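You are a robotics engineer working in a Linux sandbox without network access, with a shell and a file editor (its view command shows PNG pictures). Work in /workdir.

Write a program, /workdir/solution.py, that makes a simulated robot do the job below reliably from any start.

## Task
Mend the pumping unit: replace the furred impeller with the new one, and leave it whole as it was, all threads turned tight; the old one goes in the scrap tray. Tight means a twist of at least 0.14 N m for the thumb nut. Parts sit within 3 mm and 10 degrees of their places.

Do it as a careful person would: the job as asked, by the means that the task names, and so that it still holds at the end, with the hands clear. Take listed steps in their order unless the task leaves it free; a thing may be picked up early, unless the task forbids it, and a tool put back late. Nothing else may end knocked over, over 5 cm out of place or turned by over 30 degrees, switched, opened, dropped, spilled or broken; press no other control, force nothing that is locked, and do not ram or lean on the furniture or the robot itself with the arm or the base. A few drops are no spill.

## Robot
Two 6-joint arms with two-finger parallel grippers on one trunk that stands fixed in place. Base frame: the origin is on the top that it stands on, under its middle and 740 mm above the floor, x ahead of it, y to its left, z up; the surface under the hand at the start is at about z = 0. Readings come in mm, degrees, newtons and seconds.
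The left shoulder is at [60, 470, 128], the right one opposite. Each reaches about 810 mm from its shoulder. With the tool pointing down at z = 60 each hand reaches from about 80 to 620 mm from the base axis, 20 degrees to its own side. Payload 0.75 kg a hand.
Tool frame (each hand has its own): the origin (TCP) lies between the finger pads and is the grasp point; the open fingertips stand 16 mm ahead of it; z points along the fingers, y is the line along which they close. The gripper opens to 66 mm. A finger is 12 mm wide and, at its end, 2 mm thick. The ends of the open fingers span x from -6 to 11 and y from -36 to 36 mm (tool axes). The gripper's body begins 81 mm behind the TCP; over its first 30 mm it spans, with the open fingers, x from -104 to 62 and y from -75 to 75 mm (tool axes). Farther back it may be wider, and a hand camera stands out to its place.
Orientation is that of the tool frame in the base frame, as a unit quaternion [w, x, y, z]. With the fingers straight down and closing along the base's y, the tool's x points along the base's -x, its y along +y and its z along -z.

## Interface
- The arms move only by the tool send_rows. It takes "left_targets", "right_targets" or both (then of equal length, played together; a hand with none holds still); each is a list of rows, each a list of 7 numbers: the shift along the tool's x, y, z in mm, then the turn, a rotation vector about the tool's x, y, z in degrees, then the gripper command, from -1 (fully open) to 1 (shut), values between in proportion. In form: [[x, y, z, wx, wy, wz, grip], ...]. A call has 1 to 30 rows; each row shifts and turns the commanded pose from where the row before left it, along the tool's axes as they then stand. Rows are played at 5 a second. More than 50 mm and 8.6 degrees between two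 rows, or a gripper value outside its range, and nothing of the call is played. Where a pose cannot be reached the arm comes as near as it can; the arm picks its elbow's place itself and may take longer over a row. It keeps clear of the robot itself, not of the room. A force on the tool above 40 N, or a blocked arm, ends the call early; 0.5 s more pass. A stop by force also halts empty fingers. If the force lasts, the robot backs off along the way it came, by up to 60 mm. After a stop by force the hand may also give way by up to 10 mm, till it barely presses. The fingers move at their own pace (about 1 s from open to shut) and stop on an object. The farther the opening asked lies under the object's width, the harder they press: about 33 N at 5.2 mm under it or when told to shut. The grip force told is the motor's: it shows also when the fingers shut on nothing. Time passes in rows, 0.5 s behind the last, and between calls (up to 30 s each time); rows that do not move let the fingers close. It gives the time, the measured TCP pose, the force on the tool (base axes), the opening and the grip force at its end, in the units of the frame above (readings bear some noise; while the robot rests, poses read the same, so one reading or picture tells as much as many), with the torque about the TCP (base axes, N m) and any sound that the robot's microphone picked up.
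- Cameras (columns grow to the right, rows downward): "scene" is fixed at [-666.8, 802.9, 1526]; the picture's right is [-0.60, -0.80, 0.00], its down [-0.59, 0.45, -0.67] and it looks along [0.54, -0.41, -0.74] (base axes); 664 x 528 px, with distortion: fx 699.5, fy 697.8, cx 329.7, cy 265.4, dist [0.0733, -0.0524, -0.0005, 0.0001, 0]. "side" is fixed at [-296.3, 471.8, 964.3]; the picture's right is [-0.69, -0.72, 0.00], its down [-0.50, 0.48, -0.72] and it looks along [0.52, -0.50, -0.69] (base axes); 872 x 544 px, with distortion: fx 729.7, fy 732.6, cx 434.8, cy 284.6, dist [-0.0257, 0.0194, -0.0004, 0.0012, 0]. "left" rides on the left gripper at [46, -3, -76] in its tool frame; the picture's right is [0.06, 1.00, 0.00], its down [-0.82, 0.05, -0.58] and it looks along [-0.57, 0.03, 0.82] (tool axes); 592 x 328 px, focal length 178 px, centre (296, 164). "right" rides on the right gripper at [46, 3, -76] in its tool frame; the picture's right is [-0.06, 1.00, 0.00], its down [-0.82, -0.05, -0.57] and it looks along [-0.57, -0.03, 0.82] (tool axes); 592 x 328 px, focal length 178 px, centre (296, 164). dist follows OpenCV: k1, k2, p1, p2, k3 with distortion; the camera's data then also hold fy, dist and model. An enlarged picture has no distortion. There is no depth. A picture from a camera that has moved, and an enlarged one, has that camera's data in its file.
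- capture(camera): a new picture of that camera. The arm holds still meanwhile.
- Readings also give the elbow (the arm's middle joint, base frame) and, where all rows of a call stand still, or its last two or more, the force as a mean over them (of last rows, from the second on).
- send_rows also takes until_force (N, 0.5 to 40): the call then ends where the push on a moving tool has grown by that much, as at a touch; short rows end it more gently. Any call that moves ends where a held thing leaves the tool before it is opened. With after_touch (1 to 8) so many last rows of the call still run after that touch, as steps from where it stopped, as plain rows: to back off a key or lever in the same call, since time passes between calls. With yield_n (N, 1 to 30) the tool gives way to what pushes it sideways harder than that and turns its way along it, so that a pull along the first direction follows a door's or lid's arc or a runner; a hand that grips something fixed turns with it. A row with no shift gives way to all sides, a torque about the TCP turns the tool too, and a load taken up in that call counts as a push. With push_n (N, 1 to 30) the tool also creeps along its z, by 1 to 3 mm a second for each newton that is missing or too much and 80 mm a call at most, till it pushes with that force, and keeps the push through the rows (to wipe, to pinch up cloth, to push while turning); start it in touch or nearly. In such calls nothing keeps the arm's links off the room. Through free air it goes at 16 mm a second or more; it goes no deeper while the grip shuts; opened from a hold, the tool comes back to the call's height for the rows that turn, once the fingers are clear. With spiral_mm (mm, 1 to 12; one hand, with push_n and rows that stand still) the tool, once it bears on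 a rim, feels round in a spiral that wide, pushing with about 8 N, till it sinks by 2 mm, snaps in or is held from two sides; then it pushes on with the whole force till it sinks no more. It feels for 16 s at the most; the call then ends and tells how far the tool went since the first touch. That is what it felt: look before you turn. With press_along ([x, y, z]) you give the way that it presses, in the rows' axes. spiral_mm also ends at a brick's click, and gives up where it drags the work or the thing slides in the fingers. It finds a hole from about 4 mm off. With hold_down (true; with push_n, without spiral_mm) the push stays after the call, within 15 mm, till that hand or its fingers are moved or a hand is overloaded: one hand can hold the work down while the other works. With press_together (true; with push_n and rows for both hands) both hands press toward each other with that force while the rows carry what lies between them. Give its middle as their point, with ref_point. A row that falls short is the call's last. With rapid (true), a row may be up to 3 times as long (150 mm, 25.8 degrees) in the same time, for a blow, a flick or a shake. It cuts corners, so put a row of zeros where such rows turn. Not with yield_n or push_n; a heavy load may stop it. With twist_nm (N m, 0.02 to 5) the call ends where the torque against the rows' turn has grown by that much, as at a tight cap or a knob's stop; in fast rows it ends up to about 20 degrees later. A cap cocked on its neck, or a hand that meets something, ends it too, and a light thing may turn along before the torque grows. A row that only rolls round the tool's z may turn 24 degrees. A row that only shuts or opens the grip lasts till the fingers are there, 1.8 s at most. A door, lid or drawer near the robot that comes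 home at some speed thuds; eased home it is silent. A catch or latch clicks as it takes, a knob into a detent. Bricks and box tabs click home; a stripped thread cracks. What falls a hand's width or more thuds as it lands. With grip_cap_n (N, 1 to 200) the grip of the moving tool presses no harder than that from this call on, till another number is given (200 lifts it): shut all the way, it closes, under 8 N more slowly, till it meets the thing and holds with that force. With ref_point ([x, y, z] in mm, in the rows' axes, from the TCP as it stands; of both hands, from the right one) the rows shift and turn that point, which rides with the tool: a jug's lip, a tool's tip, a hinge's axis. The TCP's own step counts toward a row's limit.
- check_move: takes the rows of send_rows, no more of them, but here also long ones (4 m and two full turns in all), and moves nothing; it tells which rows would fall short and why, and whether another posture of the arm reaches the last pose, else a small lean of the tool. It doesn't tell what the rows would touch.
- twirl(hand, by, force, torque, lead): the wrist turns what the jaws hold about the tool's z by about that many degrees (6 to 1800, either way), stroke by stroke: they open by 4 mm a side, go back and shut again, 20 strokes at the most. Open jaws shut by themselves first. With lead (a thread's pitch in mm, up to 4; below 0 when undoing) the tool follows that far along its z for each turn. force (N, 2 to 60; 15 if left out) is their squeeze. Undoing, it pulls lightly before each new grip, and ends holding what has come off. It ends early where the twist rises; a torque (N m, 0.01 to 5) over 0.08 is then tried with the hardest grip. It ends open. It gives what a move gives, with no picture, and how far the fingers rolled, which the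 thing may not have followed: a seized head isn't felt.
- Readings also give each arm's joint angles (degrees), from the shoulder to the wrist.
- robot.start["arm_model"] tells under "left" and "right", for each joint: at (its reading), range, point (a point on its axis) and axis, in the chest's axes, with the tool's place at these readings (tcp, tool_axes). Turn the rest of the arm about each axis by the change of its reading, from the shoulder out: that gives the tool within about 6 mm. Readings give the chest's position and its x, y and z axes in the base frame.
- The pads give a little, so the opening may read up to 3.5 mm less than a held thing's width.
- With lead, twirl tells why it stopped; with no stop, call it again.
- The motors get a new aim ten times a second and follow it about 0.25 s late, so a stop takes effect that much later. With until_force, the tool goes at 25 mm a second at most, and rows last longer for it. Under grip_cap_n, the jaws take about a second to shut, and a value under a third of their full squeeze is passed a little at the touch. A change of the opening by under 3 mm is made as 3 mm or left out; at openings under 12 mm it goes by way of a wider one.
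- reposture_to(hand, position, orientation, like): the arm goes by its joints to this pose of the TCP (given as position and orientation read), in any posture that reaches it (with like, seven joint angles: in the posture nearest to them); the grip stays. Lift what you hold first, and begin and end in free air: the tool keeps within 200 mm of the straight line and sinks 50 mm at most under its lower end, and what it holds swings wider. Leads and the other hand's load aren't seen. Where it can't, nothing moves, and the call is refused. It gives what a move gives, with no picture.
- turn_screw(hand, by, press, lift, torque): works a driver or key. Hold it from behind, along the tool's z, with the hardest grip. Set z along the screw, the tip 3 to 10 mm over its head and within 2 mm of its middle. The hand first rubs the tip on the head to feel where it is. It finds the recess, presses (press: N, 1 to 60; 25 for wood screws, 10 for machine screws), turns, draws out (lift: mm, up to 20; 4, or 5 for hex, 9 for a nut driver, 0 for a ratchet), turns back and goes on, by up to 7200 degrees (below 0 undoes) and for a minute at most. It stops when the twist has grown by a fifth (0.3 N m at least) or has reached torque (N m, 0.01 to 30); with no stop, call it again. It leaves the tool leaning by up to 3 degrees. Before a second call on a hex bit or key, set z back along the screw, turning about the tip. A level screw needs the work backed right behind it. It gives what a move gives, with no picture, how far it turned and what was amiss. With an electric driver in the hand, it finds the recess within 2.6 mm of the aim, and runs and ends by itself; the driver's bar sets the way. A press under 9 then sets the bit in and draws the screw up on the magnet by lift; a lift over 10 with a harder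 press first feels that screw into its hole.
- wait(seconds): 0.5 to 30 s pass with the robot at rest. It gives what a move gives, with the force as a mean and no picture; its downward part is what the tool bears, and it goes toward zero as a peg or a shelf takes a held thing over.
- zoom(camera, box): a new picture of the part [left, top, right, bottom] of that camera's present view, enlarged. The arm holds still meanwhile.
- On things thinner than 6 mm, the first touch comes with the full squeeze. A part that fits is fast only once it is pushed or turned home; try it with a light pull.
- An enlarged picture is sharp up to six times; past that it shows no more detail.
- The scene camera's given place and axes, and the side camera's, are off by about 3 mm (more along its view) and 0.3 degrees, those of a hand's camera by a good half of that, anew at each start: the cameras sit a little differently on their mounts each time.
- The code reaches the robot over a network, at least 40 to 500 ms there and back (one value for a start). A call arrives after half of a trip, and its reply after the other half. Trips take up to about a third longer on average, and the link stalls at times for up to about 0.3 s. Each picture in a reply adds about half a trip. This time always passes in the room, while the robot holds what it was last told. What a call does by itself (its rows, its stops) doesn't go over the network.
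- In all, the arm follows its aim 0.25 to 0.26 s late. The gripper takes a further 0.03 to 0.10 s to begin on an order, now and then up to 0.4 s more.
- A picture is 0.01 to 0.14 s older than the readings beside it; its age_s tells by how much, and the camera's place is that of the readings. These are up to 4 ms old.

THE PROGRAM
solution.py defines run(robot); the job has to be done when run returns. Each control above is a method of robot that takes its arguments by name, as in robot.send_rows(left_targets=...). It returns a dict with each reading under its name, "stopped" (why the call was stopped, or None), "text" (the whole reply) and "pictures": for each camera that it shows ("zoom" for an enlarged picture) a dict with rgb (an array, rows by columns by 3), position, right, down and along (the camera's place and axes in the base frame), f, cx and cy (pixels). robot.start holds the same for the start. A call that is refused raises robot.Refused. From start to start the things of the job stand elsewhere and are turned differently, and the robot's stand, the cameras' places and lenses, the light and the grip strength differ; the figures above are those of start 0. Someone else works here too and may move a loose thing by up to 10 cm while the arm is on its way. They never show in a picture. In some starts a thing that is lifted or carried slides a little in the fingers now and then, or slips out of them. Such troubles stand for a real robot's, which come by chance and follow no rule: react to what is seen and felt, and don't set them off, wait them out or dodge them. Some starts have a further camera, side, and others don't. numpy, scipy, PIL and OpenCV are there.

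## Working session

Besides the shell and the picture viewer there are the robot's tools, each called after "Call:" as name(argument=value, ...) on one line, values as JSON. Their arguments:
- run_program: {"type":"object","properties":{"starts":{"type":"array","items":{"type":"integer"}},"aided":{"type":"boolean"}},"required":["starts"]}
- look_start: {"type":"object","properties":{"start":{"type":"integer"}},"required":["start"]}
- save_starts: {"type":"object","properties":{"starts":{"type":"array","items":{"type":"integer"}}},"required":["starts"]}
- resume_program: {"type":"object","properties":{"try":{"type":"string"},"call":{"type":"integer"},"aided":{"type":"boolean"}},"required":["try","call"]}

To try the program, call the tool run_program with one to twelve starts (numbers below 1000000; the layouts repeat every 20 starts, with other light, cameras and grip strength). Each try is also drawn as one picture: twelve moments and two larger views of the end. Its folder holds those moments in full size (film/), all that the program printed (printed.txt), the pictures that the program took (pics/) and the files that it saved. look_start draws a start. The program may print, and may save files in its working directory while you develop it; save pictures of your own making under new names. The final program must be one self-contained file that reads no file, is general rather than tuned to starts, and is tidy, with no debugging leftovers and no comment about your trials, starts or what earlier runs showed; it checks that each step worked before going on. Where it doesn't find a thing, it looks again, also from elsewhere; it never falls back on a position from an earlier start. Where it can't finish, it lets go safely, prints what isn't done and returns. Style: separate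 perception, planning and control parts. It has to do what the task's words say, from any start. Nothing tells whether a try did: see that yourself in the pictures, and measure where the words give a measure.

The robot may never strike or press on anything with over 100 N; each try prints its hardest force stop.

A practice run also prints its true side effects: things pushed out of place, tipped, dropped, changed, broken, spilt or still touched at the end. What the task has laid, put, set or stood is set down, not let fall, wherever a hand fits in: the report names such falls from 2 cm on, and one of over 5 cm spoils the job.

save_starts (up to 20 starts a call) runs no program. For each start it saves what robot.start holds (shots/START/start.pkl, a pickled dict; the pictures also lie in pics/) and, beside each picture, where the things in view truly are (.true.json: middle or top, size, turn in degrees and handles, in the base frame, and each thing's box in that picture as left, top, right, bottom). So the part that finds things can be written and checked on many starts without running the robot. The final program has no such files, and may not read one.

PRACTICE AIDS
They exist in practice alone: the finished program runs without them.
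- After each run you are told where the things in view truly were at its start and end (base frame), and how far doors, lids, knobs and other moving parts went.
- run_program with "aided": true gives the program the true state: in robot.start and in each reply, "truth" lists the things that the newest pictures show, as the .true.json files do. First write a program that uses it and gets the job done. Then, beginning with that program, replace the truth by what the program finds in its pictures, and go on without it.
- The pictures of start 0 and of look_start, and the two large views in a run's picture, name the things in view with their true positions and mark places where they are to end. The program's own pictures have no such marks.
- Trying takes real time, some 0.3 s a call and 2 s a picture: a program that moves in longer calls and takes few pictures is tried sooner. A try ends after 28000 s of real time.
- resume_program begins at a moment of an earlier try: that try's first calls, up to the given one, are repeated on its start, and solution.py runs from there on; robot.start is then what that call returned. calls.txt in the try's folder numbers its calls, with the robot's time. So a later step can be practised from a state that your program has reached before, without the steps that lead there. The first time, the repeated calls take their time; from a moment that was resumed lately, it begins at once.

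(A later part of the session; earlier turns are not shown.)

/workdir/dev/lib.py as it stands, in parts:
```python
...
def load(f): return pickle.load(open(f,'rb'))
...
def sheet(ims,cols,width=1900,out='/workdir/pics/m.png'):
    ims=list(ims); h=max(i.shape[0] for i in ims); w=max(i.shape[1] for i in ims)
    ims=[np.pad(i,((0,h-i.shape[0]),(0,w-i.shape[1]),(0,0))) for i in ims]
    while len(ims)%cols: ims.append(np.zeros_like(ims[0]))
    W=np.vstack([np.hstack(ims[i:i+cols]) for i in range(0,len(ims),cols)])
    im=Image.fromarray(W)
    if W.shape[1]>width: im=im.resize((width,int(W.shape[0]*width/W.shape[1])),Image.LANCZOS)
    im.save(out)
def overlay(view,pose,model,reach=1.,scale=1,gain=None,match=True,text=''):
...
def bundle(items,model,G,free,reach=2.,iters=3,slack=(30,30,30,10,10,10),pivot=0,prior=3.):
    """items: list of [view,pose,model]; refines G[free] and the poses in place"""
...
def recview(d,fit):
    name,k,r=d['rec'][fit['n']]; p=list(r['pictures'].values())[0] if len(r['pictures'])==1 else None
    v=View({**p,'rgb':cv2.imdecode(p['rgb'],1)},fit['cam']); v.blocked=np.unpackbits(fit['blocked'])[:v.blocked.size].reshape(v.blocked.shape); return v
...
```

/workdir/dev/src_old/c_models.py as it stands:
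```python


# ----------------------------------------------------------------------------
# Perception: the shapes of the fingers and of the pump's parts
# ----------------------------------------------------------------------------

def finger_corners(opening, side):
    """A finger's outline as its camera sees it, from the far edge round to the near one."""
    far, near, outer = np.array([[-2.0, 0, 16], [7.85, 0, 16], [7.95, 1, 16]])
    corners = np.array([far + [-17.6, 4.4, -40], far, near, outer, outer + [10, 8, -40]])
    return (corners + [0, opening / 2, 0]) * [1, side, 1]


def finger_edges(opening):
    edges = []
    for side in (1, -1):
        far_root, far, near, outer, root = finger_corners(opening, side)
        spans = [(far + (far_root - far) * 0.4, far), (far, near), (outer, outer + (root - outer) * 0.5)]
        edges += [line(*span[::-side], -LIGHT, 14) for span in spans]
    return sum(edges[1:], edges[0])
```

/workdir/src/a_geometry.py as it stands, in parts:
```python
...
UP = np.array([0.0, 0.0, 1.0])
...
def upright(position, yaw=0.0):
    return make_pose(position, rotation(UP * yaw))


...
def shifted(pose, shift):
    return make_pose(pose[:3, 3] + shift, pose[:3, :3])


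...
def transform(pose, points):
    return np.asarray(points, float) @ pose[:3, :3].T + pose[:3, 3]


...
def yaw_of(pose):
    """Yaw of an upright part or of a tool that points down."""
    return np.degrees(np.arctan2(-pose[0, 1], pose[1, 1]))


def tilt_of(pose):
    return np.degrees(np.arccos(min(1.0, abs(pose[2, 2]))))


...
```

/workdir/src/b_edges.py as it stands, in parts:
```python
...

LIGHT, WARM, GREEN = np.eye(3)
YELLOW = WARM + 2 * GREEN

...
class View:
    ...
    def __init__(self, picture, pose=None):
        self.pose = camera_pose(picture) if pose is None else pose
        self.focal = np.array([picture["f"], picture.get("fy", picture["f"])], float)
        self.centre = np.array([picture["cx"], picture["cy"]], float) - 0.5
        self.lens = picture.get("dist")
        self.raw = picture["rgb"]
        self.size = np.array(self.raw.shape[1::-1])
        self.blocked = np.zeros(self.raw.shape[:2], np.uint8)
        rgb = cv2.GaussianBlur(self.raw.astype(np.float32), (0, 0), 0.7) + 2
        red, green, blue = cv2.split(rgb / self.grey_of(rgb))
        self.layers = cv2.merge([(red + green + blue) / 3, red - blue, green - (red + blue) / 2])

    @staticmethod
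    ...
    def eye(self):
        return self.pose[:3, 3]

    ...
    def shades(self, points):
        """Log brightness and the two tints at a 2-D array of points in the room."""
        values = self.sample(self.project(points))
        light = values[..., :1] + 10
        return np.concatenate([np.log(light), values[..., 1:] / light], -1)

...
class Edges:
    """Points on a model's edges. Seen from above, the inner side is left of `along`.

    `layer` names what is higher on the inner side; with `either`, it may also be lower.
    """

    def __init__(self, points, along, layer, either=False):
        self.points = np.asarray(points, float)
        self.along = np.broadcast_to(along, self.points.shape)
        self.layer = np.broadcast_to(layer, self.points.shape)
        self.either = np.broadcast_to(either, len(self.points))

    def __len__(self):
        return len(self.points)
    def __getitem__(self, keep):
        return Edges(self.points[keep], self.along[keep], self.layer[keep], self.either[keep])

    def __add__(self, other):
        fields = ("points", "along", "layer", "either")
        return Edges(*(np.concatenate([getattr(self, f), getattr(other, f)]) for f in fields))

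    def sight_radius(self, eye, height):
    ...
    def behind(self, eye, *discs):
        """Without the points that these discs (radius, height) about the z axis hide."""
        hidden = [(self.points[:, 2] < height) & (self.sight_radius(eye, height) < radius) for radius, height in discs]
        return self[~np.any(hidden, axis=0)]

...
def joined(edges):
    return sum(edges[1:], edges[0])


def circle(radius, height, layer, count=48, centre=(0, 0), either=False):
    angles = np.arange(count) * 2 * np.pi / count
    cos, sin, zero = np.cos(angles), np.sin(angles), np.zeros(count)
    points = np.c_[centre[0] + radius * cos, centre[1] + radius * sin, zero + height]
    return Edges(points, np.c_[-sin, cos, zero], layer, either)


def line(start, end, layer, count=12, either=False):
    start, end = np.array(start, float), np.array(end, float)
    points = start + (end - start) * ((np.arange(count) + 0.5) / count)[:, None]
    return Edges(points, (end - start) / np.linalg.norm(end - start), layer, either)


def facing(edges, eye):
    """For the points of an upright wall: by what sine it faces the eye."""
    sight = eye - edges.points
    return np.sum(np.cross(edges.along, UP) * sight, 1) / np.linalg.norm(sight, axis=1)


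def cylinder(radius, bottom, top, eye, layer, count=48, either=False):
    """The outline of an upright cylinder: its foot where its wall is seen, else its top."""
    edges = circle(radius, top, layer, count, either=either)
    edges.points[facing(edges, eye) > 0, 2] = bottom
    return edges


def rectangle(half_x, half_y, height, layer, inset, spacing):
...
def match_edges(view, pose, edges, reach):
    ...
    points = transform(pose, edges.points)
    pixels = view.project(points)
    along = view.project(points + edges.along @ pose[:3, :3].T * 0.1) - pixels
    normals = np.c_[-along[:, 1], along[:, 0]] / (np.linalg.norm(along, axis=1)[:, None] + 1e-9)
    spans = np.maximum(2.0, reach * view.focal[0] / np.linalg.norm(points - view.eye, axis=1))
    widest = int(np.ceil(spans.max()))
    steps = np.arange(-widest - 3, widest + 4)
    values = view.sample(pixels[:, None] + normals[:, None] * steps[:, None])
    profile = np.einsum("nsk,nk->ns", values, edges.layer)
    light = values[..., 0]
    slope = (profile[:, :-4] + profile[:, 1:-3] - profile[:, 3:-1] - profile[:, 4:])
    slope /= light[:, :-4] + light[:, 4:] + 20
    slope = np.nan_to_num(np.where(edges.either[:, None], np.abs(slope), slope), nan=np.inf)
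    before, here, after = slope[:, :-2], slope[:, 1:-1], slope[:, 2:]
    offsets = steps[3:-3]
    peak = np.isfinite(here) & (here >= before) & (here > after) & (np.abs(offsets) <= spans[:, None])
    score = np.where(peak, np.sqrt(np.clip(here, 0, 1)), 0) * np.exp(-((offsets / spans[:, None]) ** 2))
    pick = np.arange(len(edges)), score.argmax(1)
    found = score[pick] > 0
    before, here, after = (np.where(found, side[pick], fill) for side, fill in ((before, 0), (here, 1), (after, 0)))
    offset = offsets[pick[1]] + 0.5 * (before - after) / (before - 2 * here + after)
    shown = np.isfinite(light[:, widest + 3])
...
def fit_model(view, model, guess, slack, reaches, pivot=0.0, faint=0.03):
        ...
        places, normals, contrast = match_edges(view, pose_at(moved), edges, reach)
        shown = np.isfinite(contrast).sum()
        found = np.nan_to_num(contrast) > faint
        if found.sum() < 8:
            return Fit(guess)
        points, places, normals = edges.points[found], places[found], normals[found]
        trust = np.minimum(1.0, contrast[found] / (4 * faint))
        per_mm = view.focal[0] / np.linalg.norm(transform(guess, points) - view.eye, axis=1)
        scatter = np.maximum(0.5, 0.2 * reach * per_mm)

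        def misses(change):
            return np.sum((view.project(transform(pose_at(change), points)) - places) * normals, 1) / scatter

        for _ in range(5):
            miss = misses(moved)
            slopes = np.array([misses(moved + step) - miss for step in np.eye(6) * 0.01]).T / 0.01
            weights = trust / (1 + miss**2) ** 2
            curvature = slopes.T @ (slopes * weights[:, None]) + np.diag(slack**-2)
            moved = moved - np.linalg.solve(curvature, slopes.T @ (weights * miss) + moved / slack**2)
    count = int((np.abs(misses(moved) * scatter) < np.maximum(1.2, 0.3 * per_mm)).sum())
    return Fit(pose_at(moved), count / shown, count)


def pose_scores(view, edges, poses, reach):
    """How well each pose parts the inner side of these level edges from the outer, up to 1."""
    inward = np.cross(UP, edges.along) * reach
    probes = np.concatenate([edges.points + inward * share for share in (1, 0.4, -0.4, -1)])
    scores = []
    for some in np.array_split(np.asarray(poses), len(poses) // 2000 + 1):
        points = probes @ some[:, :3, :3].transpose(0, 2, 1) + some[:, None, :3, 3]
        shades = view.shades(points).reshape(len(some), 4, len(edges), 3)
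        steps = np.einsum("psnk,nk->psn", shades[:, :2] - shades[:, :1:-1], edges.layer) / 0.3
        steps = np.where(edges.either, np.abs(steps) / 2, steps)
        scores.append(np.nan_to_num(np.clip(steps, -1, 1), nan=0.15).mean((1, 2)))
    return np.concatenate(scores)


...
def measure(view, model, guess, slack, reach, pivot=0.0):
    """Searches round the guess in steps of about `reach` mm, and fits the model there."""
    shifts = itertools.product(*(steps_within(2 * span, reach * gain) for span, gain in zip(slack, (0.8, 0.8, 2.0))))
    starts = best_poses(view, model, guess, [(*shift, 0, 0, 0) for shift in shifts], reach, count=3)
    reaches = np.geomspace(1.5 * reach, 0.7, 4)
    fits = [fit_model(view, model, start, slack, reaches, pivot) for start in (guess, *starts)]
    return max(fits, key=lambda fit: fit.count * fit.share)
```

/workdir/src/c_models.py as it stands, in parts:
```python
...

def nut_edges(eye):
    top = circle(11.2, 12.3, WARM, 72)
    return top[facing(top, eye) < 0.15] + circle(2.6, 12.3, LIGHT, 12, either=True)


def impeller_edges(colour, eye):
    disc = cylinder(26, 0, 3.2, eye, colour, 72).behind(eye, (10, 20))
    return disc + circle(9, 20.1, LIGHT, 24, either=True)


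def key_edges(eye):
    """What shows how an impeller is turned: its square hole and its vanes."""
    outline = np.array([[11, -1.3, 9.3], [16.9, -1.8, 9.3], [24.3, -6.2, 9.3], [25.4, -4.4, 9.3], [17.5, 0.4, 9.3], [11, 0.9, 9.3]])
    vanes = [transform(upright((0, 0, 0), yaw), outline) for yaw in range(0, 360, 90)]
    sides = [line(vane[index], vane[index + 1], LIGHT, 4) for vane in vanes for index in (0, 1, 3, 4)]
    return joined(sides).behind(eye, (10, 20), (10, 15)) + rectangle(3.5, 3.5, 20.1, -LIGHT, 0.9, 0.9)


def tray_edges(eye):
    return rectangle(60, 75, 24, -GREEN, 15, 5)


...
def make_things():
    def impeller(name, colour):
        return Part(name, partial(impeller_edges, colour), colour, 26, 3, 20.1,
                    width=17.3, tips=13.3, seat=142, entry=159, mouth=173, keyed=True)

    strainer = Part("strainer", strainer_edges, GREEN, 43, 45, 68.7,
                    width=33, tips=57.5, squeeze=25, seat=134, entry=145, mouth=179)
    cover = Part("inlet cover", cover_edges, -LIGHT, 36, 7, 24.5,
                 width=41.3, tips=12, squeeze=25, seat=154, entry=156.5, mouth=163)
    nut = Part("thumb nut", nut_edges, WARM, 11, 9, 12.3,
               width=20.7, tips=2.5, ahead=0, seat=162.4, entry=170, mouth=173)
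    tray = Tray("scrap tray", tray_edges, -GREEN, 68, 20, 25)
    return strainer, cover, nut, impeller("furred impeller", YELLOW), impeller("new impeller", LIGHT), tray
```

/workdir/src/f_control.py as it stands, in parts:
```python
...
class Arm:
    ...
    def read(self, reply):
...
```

```bash
cd /workdir; dev/L 034_start0 0 300 | cut -c1-200; grep push runs/034_start0/log.txt | sed 's/  */ /g' | cut -c1-220 | cut -d']' -f1,3-
```

```text
 214 380.2 resumed at enter new impeller
 215 383.1 move r err [-0.5 -0.1 -0.6 -0.1 0.1 0.2] at <336.5 -184.3 243.4 y36.9 t0.3> F[-2.7 -2.5 -5.5] tw 0.01 o 17.0 q6 11 
 216 385.8 move r err [ 1.4 3.3 1.3 -0.2 -0.7 0. ] at <254.3 -1.2 245.2 y43.9 t1.2> F[ -5.7 -15.8 -8.4] tw 0.06 o 17.0 q6 25 
 217 387.7 move r err [-1.6 0.3 -2.5 -0. -0.3 0.2] at <251.2 -4.2 207.5 y44.1 t0.8> F[ 6.8 18.1 5.9] tw 0.04 o 17.0 q6 25 
 218 387.7 * measure_held new impeller <249.0 -6.6 178.5 y-0.0 t0.3> -> <248.9 -6.9 178.8 y-0.7 t1.9> 0.68/82 TRUE [248.0, 0.0] z177.0 y0.0 t0
 219 387.7 * measure . <250.5 -6.9 0.0 y-0.4 t0.0> -> <250.5 -8.1 0.4 y-0.4 t0.3> 0.83/146 TRUE [164.0, -167.0] z0.0 y-91.0 t0
 220 390.2 move r err [-1.3 0.7 -1.5 -0.4 0.3 -0.1] at <251.0 -4.3 204.2 y44.5 t2.1> F[ 6.2 17.7 5.8] tw -0.01 o 17.0 q6 25 
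 222 393.1 settle r err [-0.3 0. -0.9 -0.4 0.3 -0.1] at <252.1 -5.0 202.8 y44.5 t2.1> F[0.8 3.9 0.4] tw -0.02 o 17.0 q6 25 
 223 396.8 move r err [ 0.3 -0.8 7.1 0.5 -0.1 0.1] at <252.6 -5.8 188.8 y44.7 t3.0> F[ 5. 13.8 7.9] tw -0.03 o 17.0 q6 25 
 224 396.8 blocked held <250.8 -7.4 160.1 y-0.2 t0.5> tool <252.6 -5.8 188.8 y44.7 t3.0> F [ 5. 13.8 7.9] TRUE [250.0, -1.0] z158.0 y1.0 t3
 225 398.6 roll r 4 at <252.6 -6.0 188.7 y41.0 t3.2> F[3.5 9.8 2.5] tw 0.03 o 17.0 q6 28 False
 226 398.6 roll 4 held <250.7 -7.4 159.9 y-3.8 t0.7> tool <252.6 -6.0 188.7 y41.0 t3.2> F [3.5 9.8 2.5] TRUE [250.0, -1.0] z157.0 y-3.0 t3
 227 400.9 roll r -8 at <251.8 -5.9 189.6 y48.6 t3.3> F[-3.5 -6.8 -9.3] tw -0.03 o 17.0 q6 21 False
 228 400.9 roll -8 held <250.3 -7.6 160.8 y3.7 t0.7> tool <251.8 -5.9 189.6 y48.6 t3.3> F [-3.5 -6.8 -9.3] TRUE [250.0, -1.0] z158.0 y5.0 t3
 229 403.2 roll r 8 at <253.0 -5.9 189.2 y41.2 t3.3> F[ 3. 10.1 4.4] tw -0.01 o 17.0 q6 28 False
 230 403.2 roll 8 held <251.1 -7.2 160.4 y-3.6 t0.8> tool <253.0 -5.9 189.2 y41.2 t3.3> F [ 3. 10.1 4.4] TRUE [250.0, 0.0] z158.0 y-3.0 t3
 231 405.0 roll r -4 at <252.8 -6.1 189.4 y44.6 t3.3> F[-2.2 -3.3 -5. ] tw -0.06 o 17.0 q6 25 False
 232 405.0 roll -4 held <251.0 -7.6 160.6 y-0.3 t0.8> tool <252.8 -6.1 189.4 y44.6 t3.3> F [-2.2 -3.3 -5. ] TRUE [250.0, -1.0] z158.0 y1.0 t3
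 234 406.8 push 0 lead [ 0.2 0.4 0.2 -0.3 -0. 0.3] held <250.6 -7.7 163.0 y-0.0 t0.7> tool <252.3 -6.2 191.8 y44.8 t3.2> F [-3.2 -7.5 -5.8] TRUE [250.
 236 408.7 push 1 lead [ 0.2 1.2 -0.6 -0.4 0.8 0.1] held <250.5 -7.7 163.1 y-0.4 t0.7> tool <252.2 -6.2 191.9 y44.5 t3.2> F [-2.2 -4.7 -4.4] TRUE [250
 238 410.5 push 2 lead [ 0.1 1.1 -0. -0.3 0.1 0.1] held <249.7 -7.8 162.2 y-0.2 t0.3> tool <251.5 -5.8 191.0 y44.6 t2.3> F [ -4.7 -10. -4.7] TRUE [249
 240 412.4 push 3 lead [ 0.1 1.3 -0. -0.2 0. 0. ] held <249.7 -7.9 161.1 y-0.3 t0.4> tool <251.6 -5.8 189.9 y44.6 t2.2> F [1.3 3.6 4.3] TRUE [249.0, -
 242 414.4 push 4 lead [ 0. 1.5 0.1 -0.1 -0.1 0. ] held <250.1 -7.9 160.4 y-0.3 t0.4> tool <251.9 -5.8 189.2 y44.6 t2.2> F [-1.1 -1.8 3. ] TRUE [249.0
 244 416.4 push 5 lead [-0. 1.6 0.1 -0. -0.1 -0. ] held <250.1 -7.6 158.6 y-0.3 t0.4> tool <252.0 -5.5 187.4 y44.6 t2.2> F [1.3 4.9 8.1] TRUE [249.0, 
 246 418.3 push 6 lead [ 0. 1.8 0. -0.1 0.1 -0. ] held <250.2 -7.4 156.3 y-0.3 t0.4> tool <252.2 -5.4 185.0 y44.6 t2.2> F [-2.1 -4.5 4.7] TRUE [250.0,
 248 420.1 push 7 lead [ 0.1 1.9 0.4 -0.2 -0.2 -0. ] held <250.2 -7.4 156.3 y-0.3 t0.4> tool <252.2 -5.4 185.0 y44.6 t2.2> F [ 0.2 1.9 11.5] TRUE [250
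 250 422.0 push 8 lead [ 0.1 1.9 0.4 -0.2 -0.1 -0. ] held <250.4 -6.9 153.5 y-0.3 t0.4> tool <252.4 -4.9 182.2 y44.6 t2.2> F [ 2.7 8.8 17.8] TRUE [250
 252 423.9 push 9 lead [ 0.1 1.9 0.9 -0.2 -0.4 -0. ] held <250.4 -7.0 153.3 y-0.3 t0.4> tool <252.4 -5.0 182.0 y44.6 t2.2> F [ 1.7 6.4 16. ] TRUE [250
 254 425.8 push 10 lead [ 0.1 2. 1.1 -0.2 -0.5 -0. ] held <250.4 -6.9 151.9 y-0.3 t0.4> tool <252.4 -4.9 180.6 y44.5 t2.2> F [ 2.9 8.6 18.2] TRUE [250
 256 427.7 push 11 lead [ 0.1 2. 1. -0.2 -0.2 0. ] held <251.0 -6.8 148.6 y-0.2 t0.3> tool <252.9 -4.8 177.4 y44.6 t2.3> F [ 2.5 8.6 18.7] TRUE [250.0
 258 429.6 push 12 lead [ 0.2 2.1 0.9 -0.3 -0.1 0.1] held <250.7 -7.2 145.8 y-0.2 t0.5> tool <252.7 -5.2 174.5 y44.6 t2.1> F [ 0. 0.1 11.4] TRUE [250.
 260 431.5 push 13 lead [ 0.2 2. 1.3 -0.2 -0.4 0.1] held <250.6 -7.2 144.8 y-0.2 t0.5> tool <252.6 -5.1 173.5 y44.6 t2.1> F [ 3.1 8.3 18.2] TRUE [250.
 234 406.8 push 0 lead [ 0.2 0.4 0.2 -0.3 -0. 0.3] TRUE [250.0, -1.0] z160.0 y1.0 t3
 236 408.7 push 1 lead [ 0.2 1.2 -0.6 -0.4 0.8 0.1] TRUE [250.0, -1.0] z161.0 y1.0 t3
 238 410.5 push 2 lead [ 0.1 1.1 -0. -0.3 0.1 0.1] TRUE [249.0, -1.0] z160.0 y1.0 t2
 240 412.4 push 3 lead [ 0.1 1.3 -0. -0.2 0. 0. ] TRUE [249.0, -1.0] z159.0 y1.0 t2
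 242 414.4 push 4 lead [ 0. 1.5 0.1 -0.1 -0.1 0. ] TRUE [249.0, -1.0] z158.0 y1.0 t2
 244 416.4 push 5 lead [-0. 1.6 0.1 -0. -0.1 -0. ] TRUE [249.0, -1.0] z157.0 y1.0 t2
 246 418.3 push 6 lead [ 0. 1.8 0. -0.1 0.1 -0. ] TRUE [250.0, 0.0] z154.0 y1.0 t2
 248 420.1 push 7 lead [ 0.1 1.9 0.4 -0.2 -0.2 -0. ] TRUE [250.0, 0.0] z154.0 y1.0 t2
 250 422.0 push 8 lead [ 0.1 1.9 0.4 -0.2 -0.1 -0. ] TRUE [250.0, 0.0] z151.0 y1.0 t2
 252 423.9 push 9 lead [ 0.1 1.9 0.9 -0.2 -0.4 -0. ] TRUE [250.0, 0.0] z151.0 y1.0 t2
 254 425.8 push 10 lead [ 0.1 2. 1.1 -0.2 -0.5 -0. ] TRUE [250.0, 0.0] z150.0 y1.0 t2
 256 427.7 push 11 lead [ 0.1 2. 1. -0.2 -0.2 0. ] TRUE [250.0, 0.0] z147.0 y1.0 t2
 258 429.6 push 12 lead [ 0.2 2.1 0.9 -0.3 -0.1 0.1] TRUE [250.0, 0.0] z144.0 y1.0 t2
 260 431.5 push 13 lead [ 0.2 2. 1.3 -0.2 -0.4 0.1] TRUE [250.0, 0.0] z143.0 y1.0 t2
```

```bash
cd /workdir && cat > dev/t17.py <<'E'
from lib import *
d=load('/workdir/runs/033_start0/rec.pkl')
G=dict(zd=3.2,hr=9,hz=20.1,sq=3.5,sz=20.1,vz=9.3,y0=-1.3,x1=16.9,y1=-1.8,x2=24.3,y2=-6.2,x3=25.4,y3=-4.4,x4=17.5,y4=.4,y5=.9,R=26,z0=0)
def mk(colour):
    def model(eye,G):
        disc=cylinder(G['R'],G['z0'],G['zd'],eye,colour,72).behind(eye,(10,20))
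        o=np.array([[11,G['y0']],[G['x1'],G['y1']],[G['x2'],G['y2']],[G['x3'],G['y3']],[G['x4'],G['y4']],[11,G['y5']]]); o=np.c_[o,np.full(6,G['vz'])]
        vanes=[transform(upright((0,0,0),y),o) for y in range(0,360,90)]
        sides=[line(v[i],v[i+1],LIGHT,5) for v in vanes for i in (0,1,3,4)]
        return disc+circle(G['hr'],G['hz'],LIGHT,36,either=True)+joined(sides).behind(eye,(10,20),(10,15))+rectangle(G['sq'],G['sq'],G['sz'],-LIGHT,.9,.9)
    return model
items=[];meta=[]
held=0
for f in d['fits']:
    if f['thing'] in('new impeller','furred impeller') and f['share']>.55:
        if f['fn']=='measure_held':
            held+=1
            if held%5!=1: continue
        v=recview(d,f); items.append([v,f['pose'],mk(LIGHT if 'new' in f['thing'] else YELLOW)]); meta.append(f)
print(len(items))
free=[k for k in G if k not in('R','z0','x2','x3','x1','x4')]
for reach in (1.2,.8,.5): bundle(items,None,G,free,reach,3,pivot=10)
for it,f in zip(items,meta):
    t=f['truth'].get(f['thing']); print(f['fn'][8:],f['n'],it[1][:3,3],'y%.1f t%.1f'%(yaw_of(it[1]),tilt_of(it[1])),t['centre'][:2],t['foot_top_z'],t['yaw'],t['tilt'])
pick=[0,1,2,4,6,7]
sheet([overlay(items[i][0],items[i][1],lambda e,i=i:items[i][2](e,G),.6,scale=1.6,text=str(meta[i]['n'])) for i in pick],2)
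E
cd dev; python3 t17.py | head -34
```

```text
23
med|r| 0.21 n 3872 zd=1.82±0.13 hr=9.01±0.01 hz=19.23±0.09 sq=3.28±0.01 sz=20.15±0.10 vz=9.54±0.09 y0=-1.40±0.05 y1=-1.97±0.07 y2=-6.17±0.11 y3=-4.10±0.11 y4=0.40±0.07 y5=1.05±0.05
med|r| 0.18 n 3785 zd=1.64±0.14 hr=9.02±0.01 hz=19.13±0.10 sq=3.27±0.01 sz=20.03±0.10 vz=9.54±0.09 y0=-1.40±0.05 y1=-1.99±0.07 y2=-6.21±0.11 y3=-4.13±0.11 y4=0.36±0.07 y5=1.05±0.05
med|r| 0.17 n 3734 zd=1.68±0.14 hr=9.02±0.01 hz=19.17±0.10 sq=3.27±0.01 sz=20.06±0.11 vz=9.63±0.10 y0=-1.39±0.05 y1=-1.99±0.07 y2=-6.22±0.11 y3=-4.15±0.11 y4=0.35±0.07 y5=1.04±0.05
on_table 26 [ 332.42 -183.44    4.  ] y-7.1 t0.1 [332.0, -177.0] [0.0, 21.0] -7.0 0
on_pump 159 [250.34  -7.   143.93] y-0.1 t0.3 [250.0, 0.0] [142.0, 163.0] -90.0 0
held 190 [ 280.5  -316.76   40.67] y0.2 t0.4 [279.0, -309.0] [36.0, 57.0] -89.0 0
on_table 202 [ 279.73 -317.28    8.37] y0.1 t0.1 [280.0, -310.0] [4.0, 25.0] -90.0 0
on_table 205 [ 331.49 -184.69    3.63] y-7.0 t0.2 [332.0, -177.0] [0.0, 21.0] -7.0 0
part 208 [ 333.89 -184.24    3.61] y-7.2 t0.1 [332.0, -177.0] [0.0, 21.0] -7.0 0
held 262 [250.28  -7.23 182.57] y0.8 t0.5 [250.0, 0.0] [180.0, 202.0] 1.0 0
on_table 303 [ 282.29 -173.08    3.36] y14.8 t0.1 [283.0, -166.0] [0.0, 21.0] 15.0 0
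part 306 [ 284.   -173.07    3.25] y14.5 t0.1 [283.0, -166.0] [0.0, 21.0] 15.0 0
held 315 [250.14  -6.84 180.92] y-1.3 t0.4 [250.0, 0.0] [178.0, 200.0] -1.0 0
held 366 [249.7   -5.39 180.45] y0.7 t0.4 [249.0, 2.0] [178.0, 199.0] 1.0 0
on_table 402 [ 284.13 -172.72    2.71] y14.5 t0.2 [285.0, -165.0] [0.0, 21.0] 15.0 0
part 405 [ 286.08 -172.33    2.81] y14.4 t0.2 [285.0, -165.0] [0.0, 21.0] 15.0 0
held 423 [250.86  -6.93 185.35] y0.0 t0.6 [250.0, 0.0] [183.0, 204.0] 0.0 0
held 476 [251.43  -7.15 180.53] y0.9 t0.9 [251.0, 0.0] [178.0, 200.0] 1.0 1
on_table 508 [ 282.78 -173.61    3.39] y16.1 t0.1 [284.0, -166.0] [0.0, 21.0] 16.0 0
part 511 [ 284.64 -173.37    3.25] y15.8 t0.0 [284.0, -166.0] [0.0, 21.0] 16.0 0
held 537 [251.13  -5.32 181.18] y1.2 t0.1 [251.0, 2.0] [179.0, 200.0] 2.0 0
held 594 [251.24  -6.6  181.32] y-0.4 t2.7 [251.0, 0.0] [177.0, 203.0] 0.0 4
on_table 613 [ 280.56 -172.03    3.3 ] y-2.5 t0.2 [282.0, -164.0] [0.0, 21.0] -2.0 0
part 616 [ 283.55 -171.3     3.22] y-2.6 t0.2 [282.0, -164.0] [0.0, 21.0] -2.0 0
held 655 [250.65  -7.76 176.48] y0.7 t1.8 [251.0, -1.0] [173.0, 196.0] 1.0 1
held 703 [ 284.47 -178.01   36.62] y16.0 t0.7 [284.0, -172.0] [33.0, 56.0] 16.0 2
```

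View /workdir/pics/m.png

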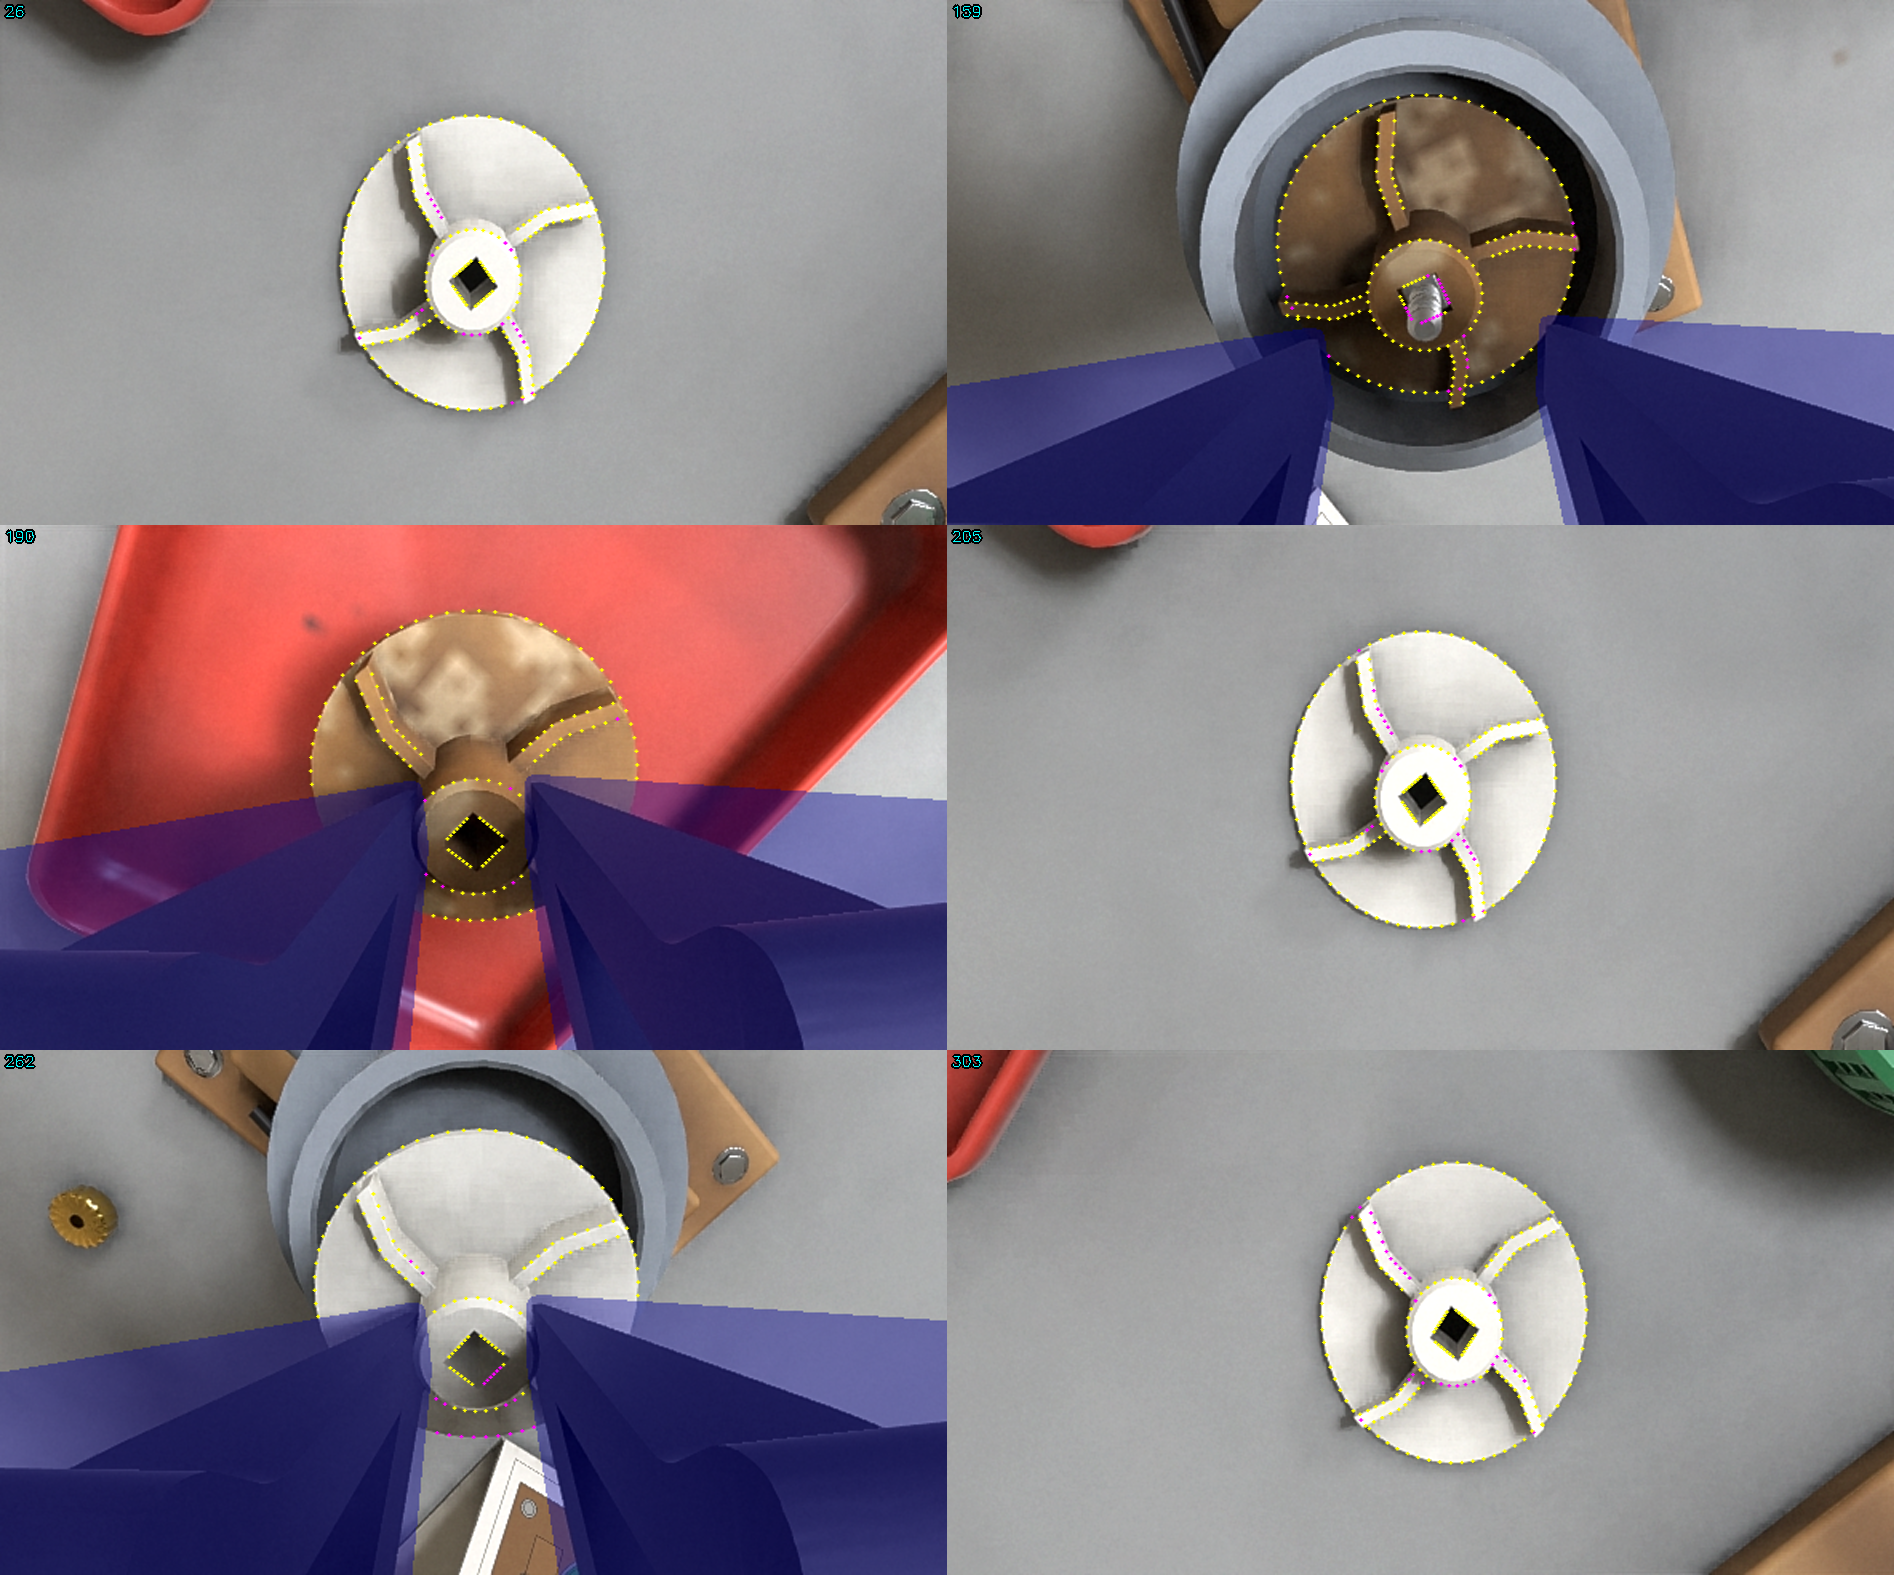

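```bash
cd /workdir && python3 - <<'E'
import re
p='src/b_edges.py'; s=open(p).read()
s=s.replace('''LIGHT, WARM, GREEN = np.eye(3)
''','''LIGHT, WARM, GREEN, BRASS = np.eye(4)
''')
s=s.replace('''        self.layers = cv2.merge([(red + green + blue) / 3, red - blue, green - (red + blue) / 2])
''','''        light = (red + green + blue) / 3
        self.layers = cv2.merge([light, red - blue, green - (red + blue) / 2, 2 * (green - blue) / (light + 10)])
''')
s=s.replace('''        """Log brightness and the two tints at a 2-D array of points in the room."""''','''        """Log brightness and the tints at a 2-D array of points in the room."""''')
s=s.replace('''values[..., 1:] / light], -1)''','''values[..., 1:3] / light, values[..., 3:]], -1)''')
s=s.replace('''    `layer` names what is higher on the inner side; with `either`, it may also be lower.
''','''    `layer` names what is higher on the inner side; with `either`, it may also be lower.
    The true edge strays from the points by up to `rough` mm.
''')
s=s.replace('''    def __init__(self, points, along, layer, either=False):''','''    def __init__(self, points, along, layer, either=False, rough=0.3):''')
s=s.replace('''        self.layer = np.broadcast_to(layer, self.points.shape)
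        self.either = np.broadcast_to(either, len(self.points))
''','''        self.layer = np.broadcast_to(layer, (len(self), len(LIGHT)))
        self.either = np.broadcast_to(either, len(self))
        self.rough = np.broadcast_to(rough, len(self))
''')
s=s.replace('''        return Edges(self.points[keep], self.along[keep], self.layer[keep], self.either[keep])
''','''        return Edges(*(field[keep] for field in vars(self).values()))
''')
s=s.replace('''        fields = ("points", "along", "layer", "either")
        return Edges(*(np.concatenate([getattr(self, f), getattr(other, f)]) for f in fields))
''','''        return Edges(*map(np.concatenate, zip(vars(self).values(), vars(other).values())))
''')
s=s.replace('''def circle(radius, height, layer, count=48, centre=(0, 0), either=False):''','''def circle(radius, height, layer, count=48, centre=(0, 0), **traits):''')
s=s.replace('''np.c_[-sin, cos, zero], layer, either)''','''np.c_[-sin, cos, zero], layer, **traits)''')
s=s.replace('''def line(start, end, layer, count=12, either=False):''','''def line(start, end, layer, count=12):''').replace('''np.linalg.norm(end - start), layer, either)''','''np.linalg.norm(end - start), layer)''')
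s=s.replace('''def cylinder(radius, bottom, top, eye, layer, count=48, either=False):''','''def cylinder(radius, bottom, top, eye, layer, count=48, **traits):''').replace("circle(radius, top, layer, count, either=either)","circle(radius, top, layer, count, **traits)")
s=s.replace('''    profile = np.einsum("nsk,nk->ns", values, edges.layer)
    light = values[..., 0]
    slope = (profile[:, :-4] + profile[:, 1:-3] - profile[:, 3:-1] - profile[:, 4:])
    slope /= light[:, :-4] + light[:, 4:] + 20
''','''    light = values[..., 0]
    slopes = values[:, :-4] + values[:, 1:-3] - values[:, 3:-1] - values[:, 4:]
    slopes[..., :3] /= (light[:, :-4] + light[:, 4:] + 20)[..., None]
    slope = np.einsum("nsk,nk->ns", slopes * [1, 1, 1, 0.25], edges.layer)
''')
s=s.replace('''        scatter = np.maximum(0.5, 0.2 * reach * per_mm)
''','''        rough = edges.rough[found]
        scatter = np.maximum(0.5, (0.2 * reach + rough - 0.3) * per_mm)
''').replace("np.maximum(1.2, 0.3 * per_mm)","np.maximum(1.2, rough * per_mm)")
s=s.replace("reshape(len(some), 4, len(edges), 3)","reshape(len(some), 4, len(edges), -1)")
open(p,'w').write(s)
p='src/c_models.py'; s=open(p).read()
a=s.index('def nut_edges'); b=s.index('def tray_edges')
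s=s[:a]+'''def nut_edges(eye):
    outline = cylinder(11.2, 1, 12, eye, BRASS, 72, rough=0.6)
    return outline[np.abs(facing(outline, eye)) > 0.02] + circle(2.6, 13, LIGHT, 24, either=True)


def impeller_edges(colour, eye):
    disc = cylinder(26, 1, 2.7, eye, colour, 72).behind(eye, (10, 20))
    return disc + circle(9, 20.15, LIGHT, 24, either=True)


def key_edges(eye):
    """What shows how an impeller is turned: its square hole and its vanes."""
    outline = np.c_[[11, 16.9, 24.3, 25.4, 17.5, 11], [-1.4, -2, -6.2, -4.15, 0.35, 1.05], np.full(6, 10.6)]
    vanes = [transform(upright((0, 0, 0), yaw), outline) for yaw in range(0, 360, 90)]
    sides = [line(vane[index], vane[index + 1], LIGHT, 4) for vane in vanes for index in (0, 1, 3, 4)]
    return joined(sides).behind(eye, (10, 20), (10, 15)) + rectangle(3.27, 3.27, 21, -LIGHT, 0.9, 0.9)


'''+s[b:]
s=s.replace("colour, 26, 3, 20.1,","colour, 26, 3, 21,").replace("nut_edges, WARM, 11, 9, 12.3,","nut_edges, BRASS, 11, 9, 13,")
open(p,'w').write(s)
E
cat > dev/t18.py <<'E'
from lib import *
G=dict(R=11.2,z0=1,z1=12,hr=2.6,hz=13)
def model(eye,G):
    o=cylinder(G['R'],G['z0'],G['z1'],eye,BRASS,144,rough=.6)
    return o[np.abs(facing(o,eye))>.02]+circle(G['hr'],G['hz'],LIGHT,24,either=True)
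items=[];meta=[]
for run in ['033_start0','033_start9']:
    d=load(f'/workdir/runs/{run}/rec.pkl')
    for f in d['fits']:
        if f['thing']=='thumb nut' and f['fn']!='measure_on_table':
            g=f['args'][0]; g=shifted(g,UP*.6) if f['fn']=='measure_on_pump' else upright(f['pose'][:3,3]); items.append([recview(d,f),g,model,(1,1,3,.3,.3,.1)]); meta.append(f)
    if run=='033_start0':
        f=[f for f in d['fits'] if f['n']==262][0]; v=recview(d,f); items.append([v,upright([389.5,-100,2]),model,(10,10,3,.3,.3,.1)]); meta.append(f)
        items[-1][1]=measure(v,nut_edges,items[-1][1],[5,5,1.5,.5,.5,.01],2,6).pose
for reach in (1.5,1,.8): bundle(items,None,G,['R','z0','z1','hr'],reach,3,pivot=6)
for it,f in zip(items,meta): print(f['fn'][8:],f['n'],it[1][:3,3],'t%.1f'%tilt_of(it[1]),f['args'][0][:3,3])
sheet([overlay(it[0],it[1],lambda e:model(e,G),.8,scale=1.6)[:,250:720] for it in items[:8]],4)
E
cd dev; python3 t18.py
```

```text
med|r| 1.48 n 1411 R=11.16±0.03 z0=1.02±0.10 z1=11.81±0.08 hr=2.73±0.02
med|r| 1.09 n 1394 R=11.15±0.03 z0=0.83±0.09 z1=11.79±0.06 hr=2.78±0.01
med|r| 0.87 n 1300 R=11.13±0.03 z0=0.78±0.09 z1=11.92±0.05 hr=2.80±0.01
on_pump 90 [250.22  -7.46 165.11] t0.3 [250.46  -6.86 162.4 ]
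held 148 [392.98 -94.44  35.12] t0.5 [391.1  -97.32  36.48]
held 262 [ 395.43 -104.46   -9.01] t0.2 [250.31  -7.12 181.74]
on_pump 80 [293.37 100.72 165.16] t0.3 [293.57 100.21 162.4 ]
on_pump 83 [293.29 100.71 165.35] t0.1 [293.57 100.21 162.4 ]
on_pump 162 [293.3  100.7  165.34] t0.2 [293.57 100.21 162.4 ]
on_pump 166 [293.24 100.86 165.55] t0.5 [293.57 100.21 162.4 ]
on_pump 169 [293.28 100.67 165.17] t0.2 [293.57 100.21 162.4 ]
on_pump 250 [293.75 100.08 162.83] t0.2 [293.57 100.21 162.4 ]
```

View /workdir/pics/m.png

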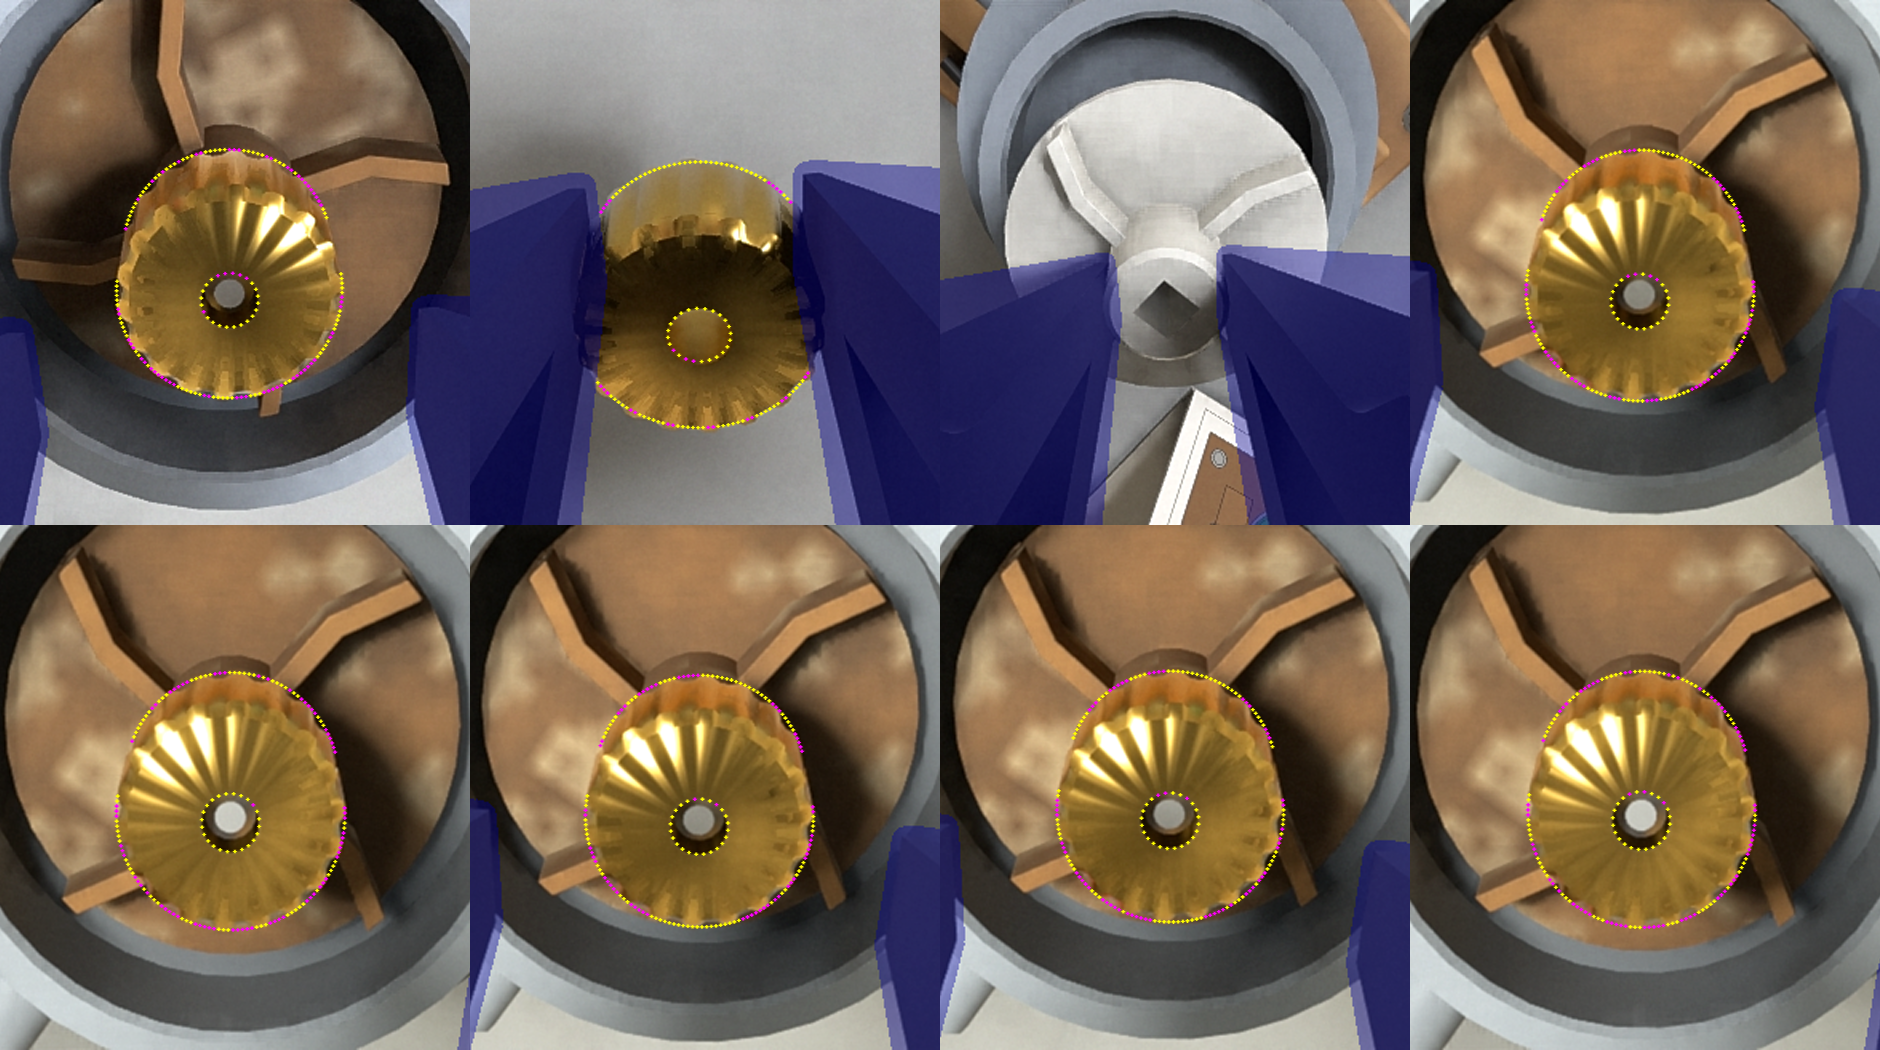

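```bash
cd /workdir && sed -i 's/(1,1,3,.3,.3,.1)/(.05,.05,.003,.003,.003,.1) if f["fn"]=="measure_on_pump" else (1,1,.003,.003,.003,.1)/; s/shifted(g,UP\*.6)/shifted(g,UP*.8)/; s/upright(f\[.pose.\]\[:3,3\])/upright([392.6,-95,36.5])/; s/\[.R.,.z0.,.z1.,.hr.\]/["R","z0","z1","hr","hz"]/; s/if run==.033_start0.:/if 0:/' dev/t18.py && cd dev && python3 t18.py
```

```text
med|r| 1.86 n 1244 R=11.30±0.01 z0=1.52±0.07 z1=11.92±0.04 hr=2.82±0.01 hz=13.24±0.05
med|r| 1.60 n 1230 R=11.32±0.01 z0=1.68±0.07 z1=11.98±0.05 hr=2.84±0.01 hz=13.32±0.04
med|r| 1.36 n 1142 R=11.33±0.01 z0=1.76±0.08 z1=12.04±0.05 hr=2.84±0.01 hz=13.34±0.04
on_pump 90 [250.46  -6.81 163.2 ] t0.0 [250.46  -6.86 162.4 ]
held 148 [392.54 -95.13  36.5 ] t0.0 [391.1  -97.32  36.48]
on_pump 80 [293.67 100.2  163.2 ] t0.0 [293.57 100.21 162.4 ]
on_pump 83 [293.58 100.25 163.2 ] t0.0 [293.57 100.21 162.4 ]
on_pump 162 [293.65 100.15 163.2 ] t0.0 [293.57 100.21 162.4 ]
on_pump 166 [293.53 100.32 163.2 ] t0.0 [293.57 100.21 162.4 ]
on_pump 169 [293.52 100.28 163.2 ] t0.0 [293.57 100.21 162.4 ]
on_pump 250 [293.66 100.21 163.2 ] t0.0 [293.57 100.21 162.4 ]
```

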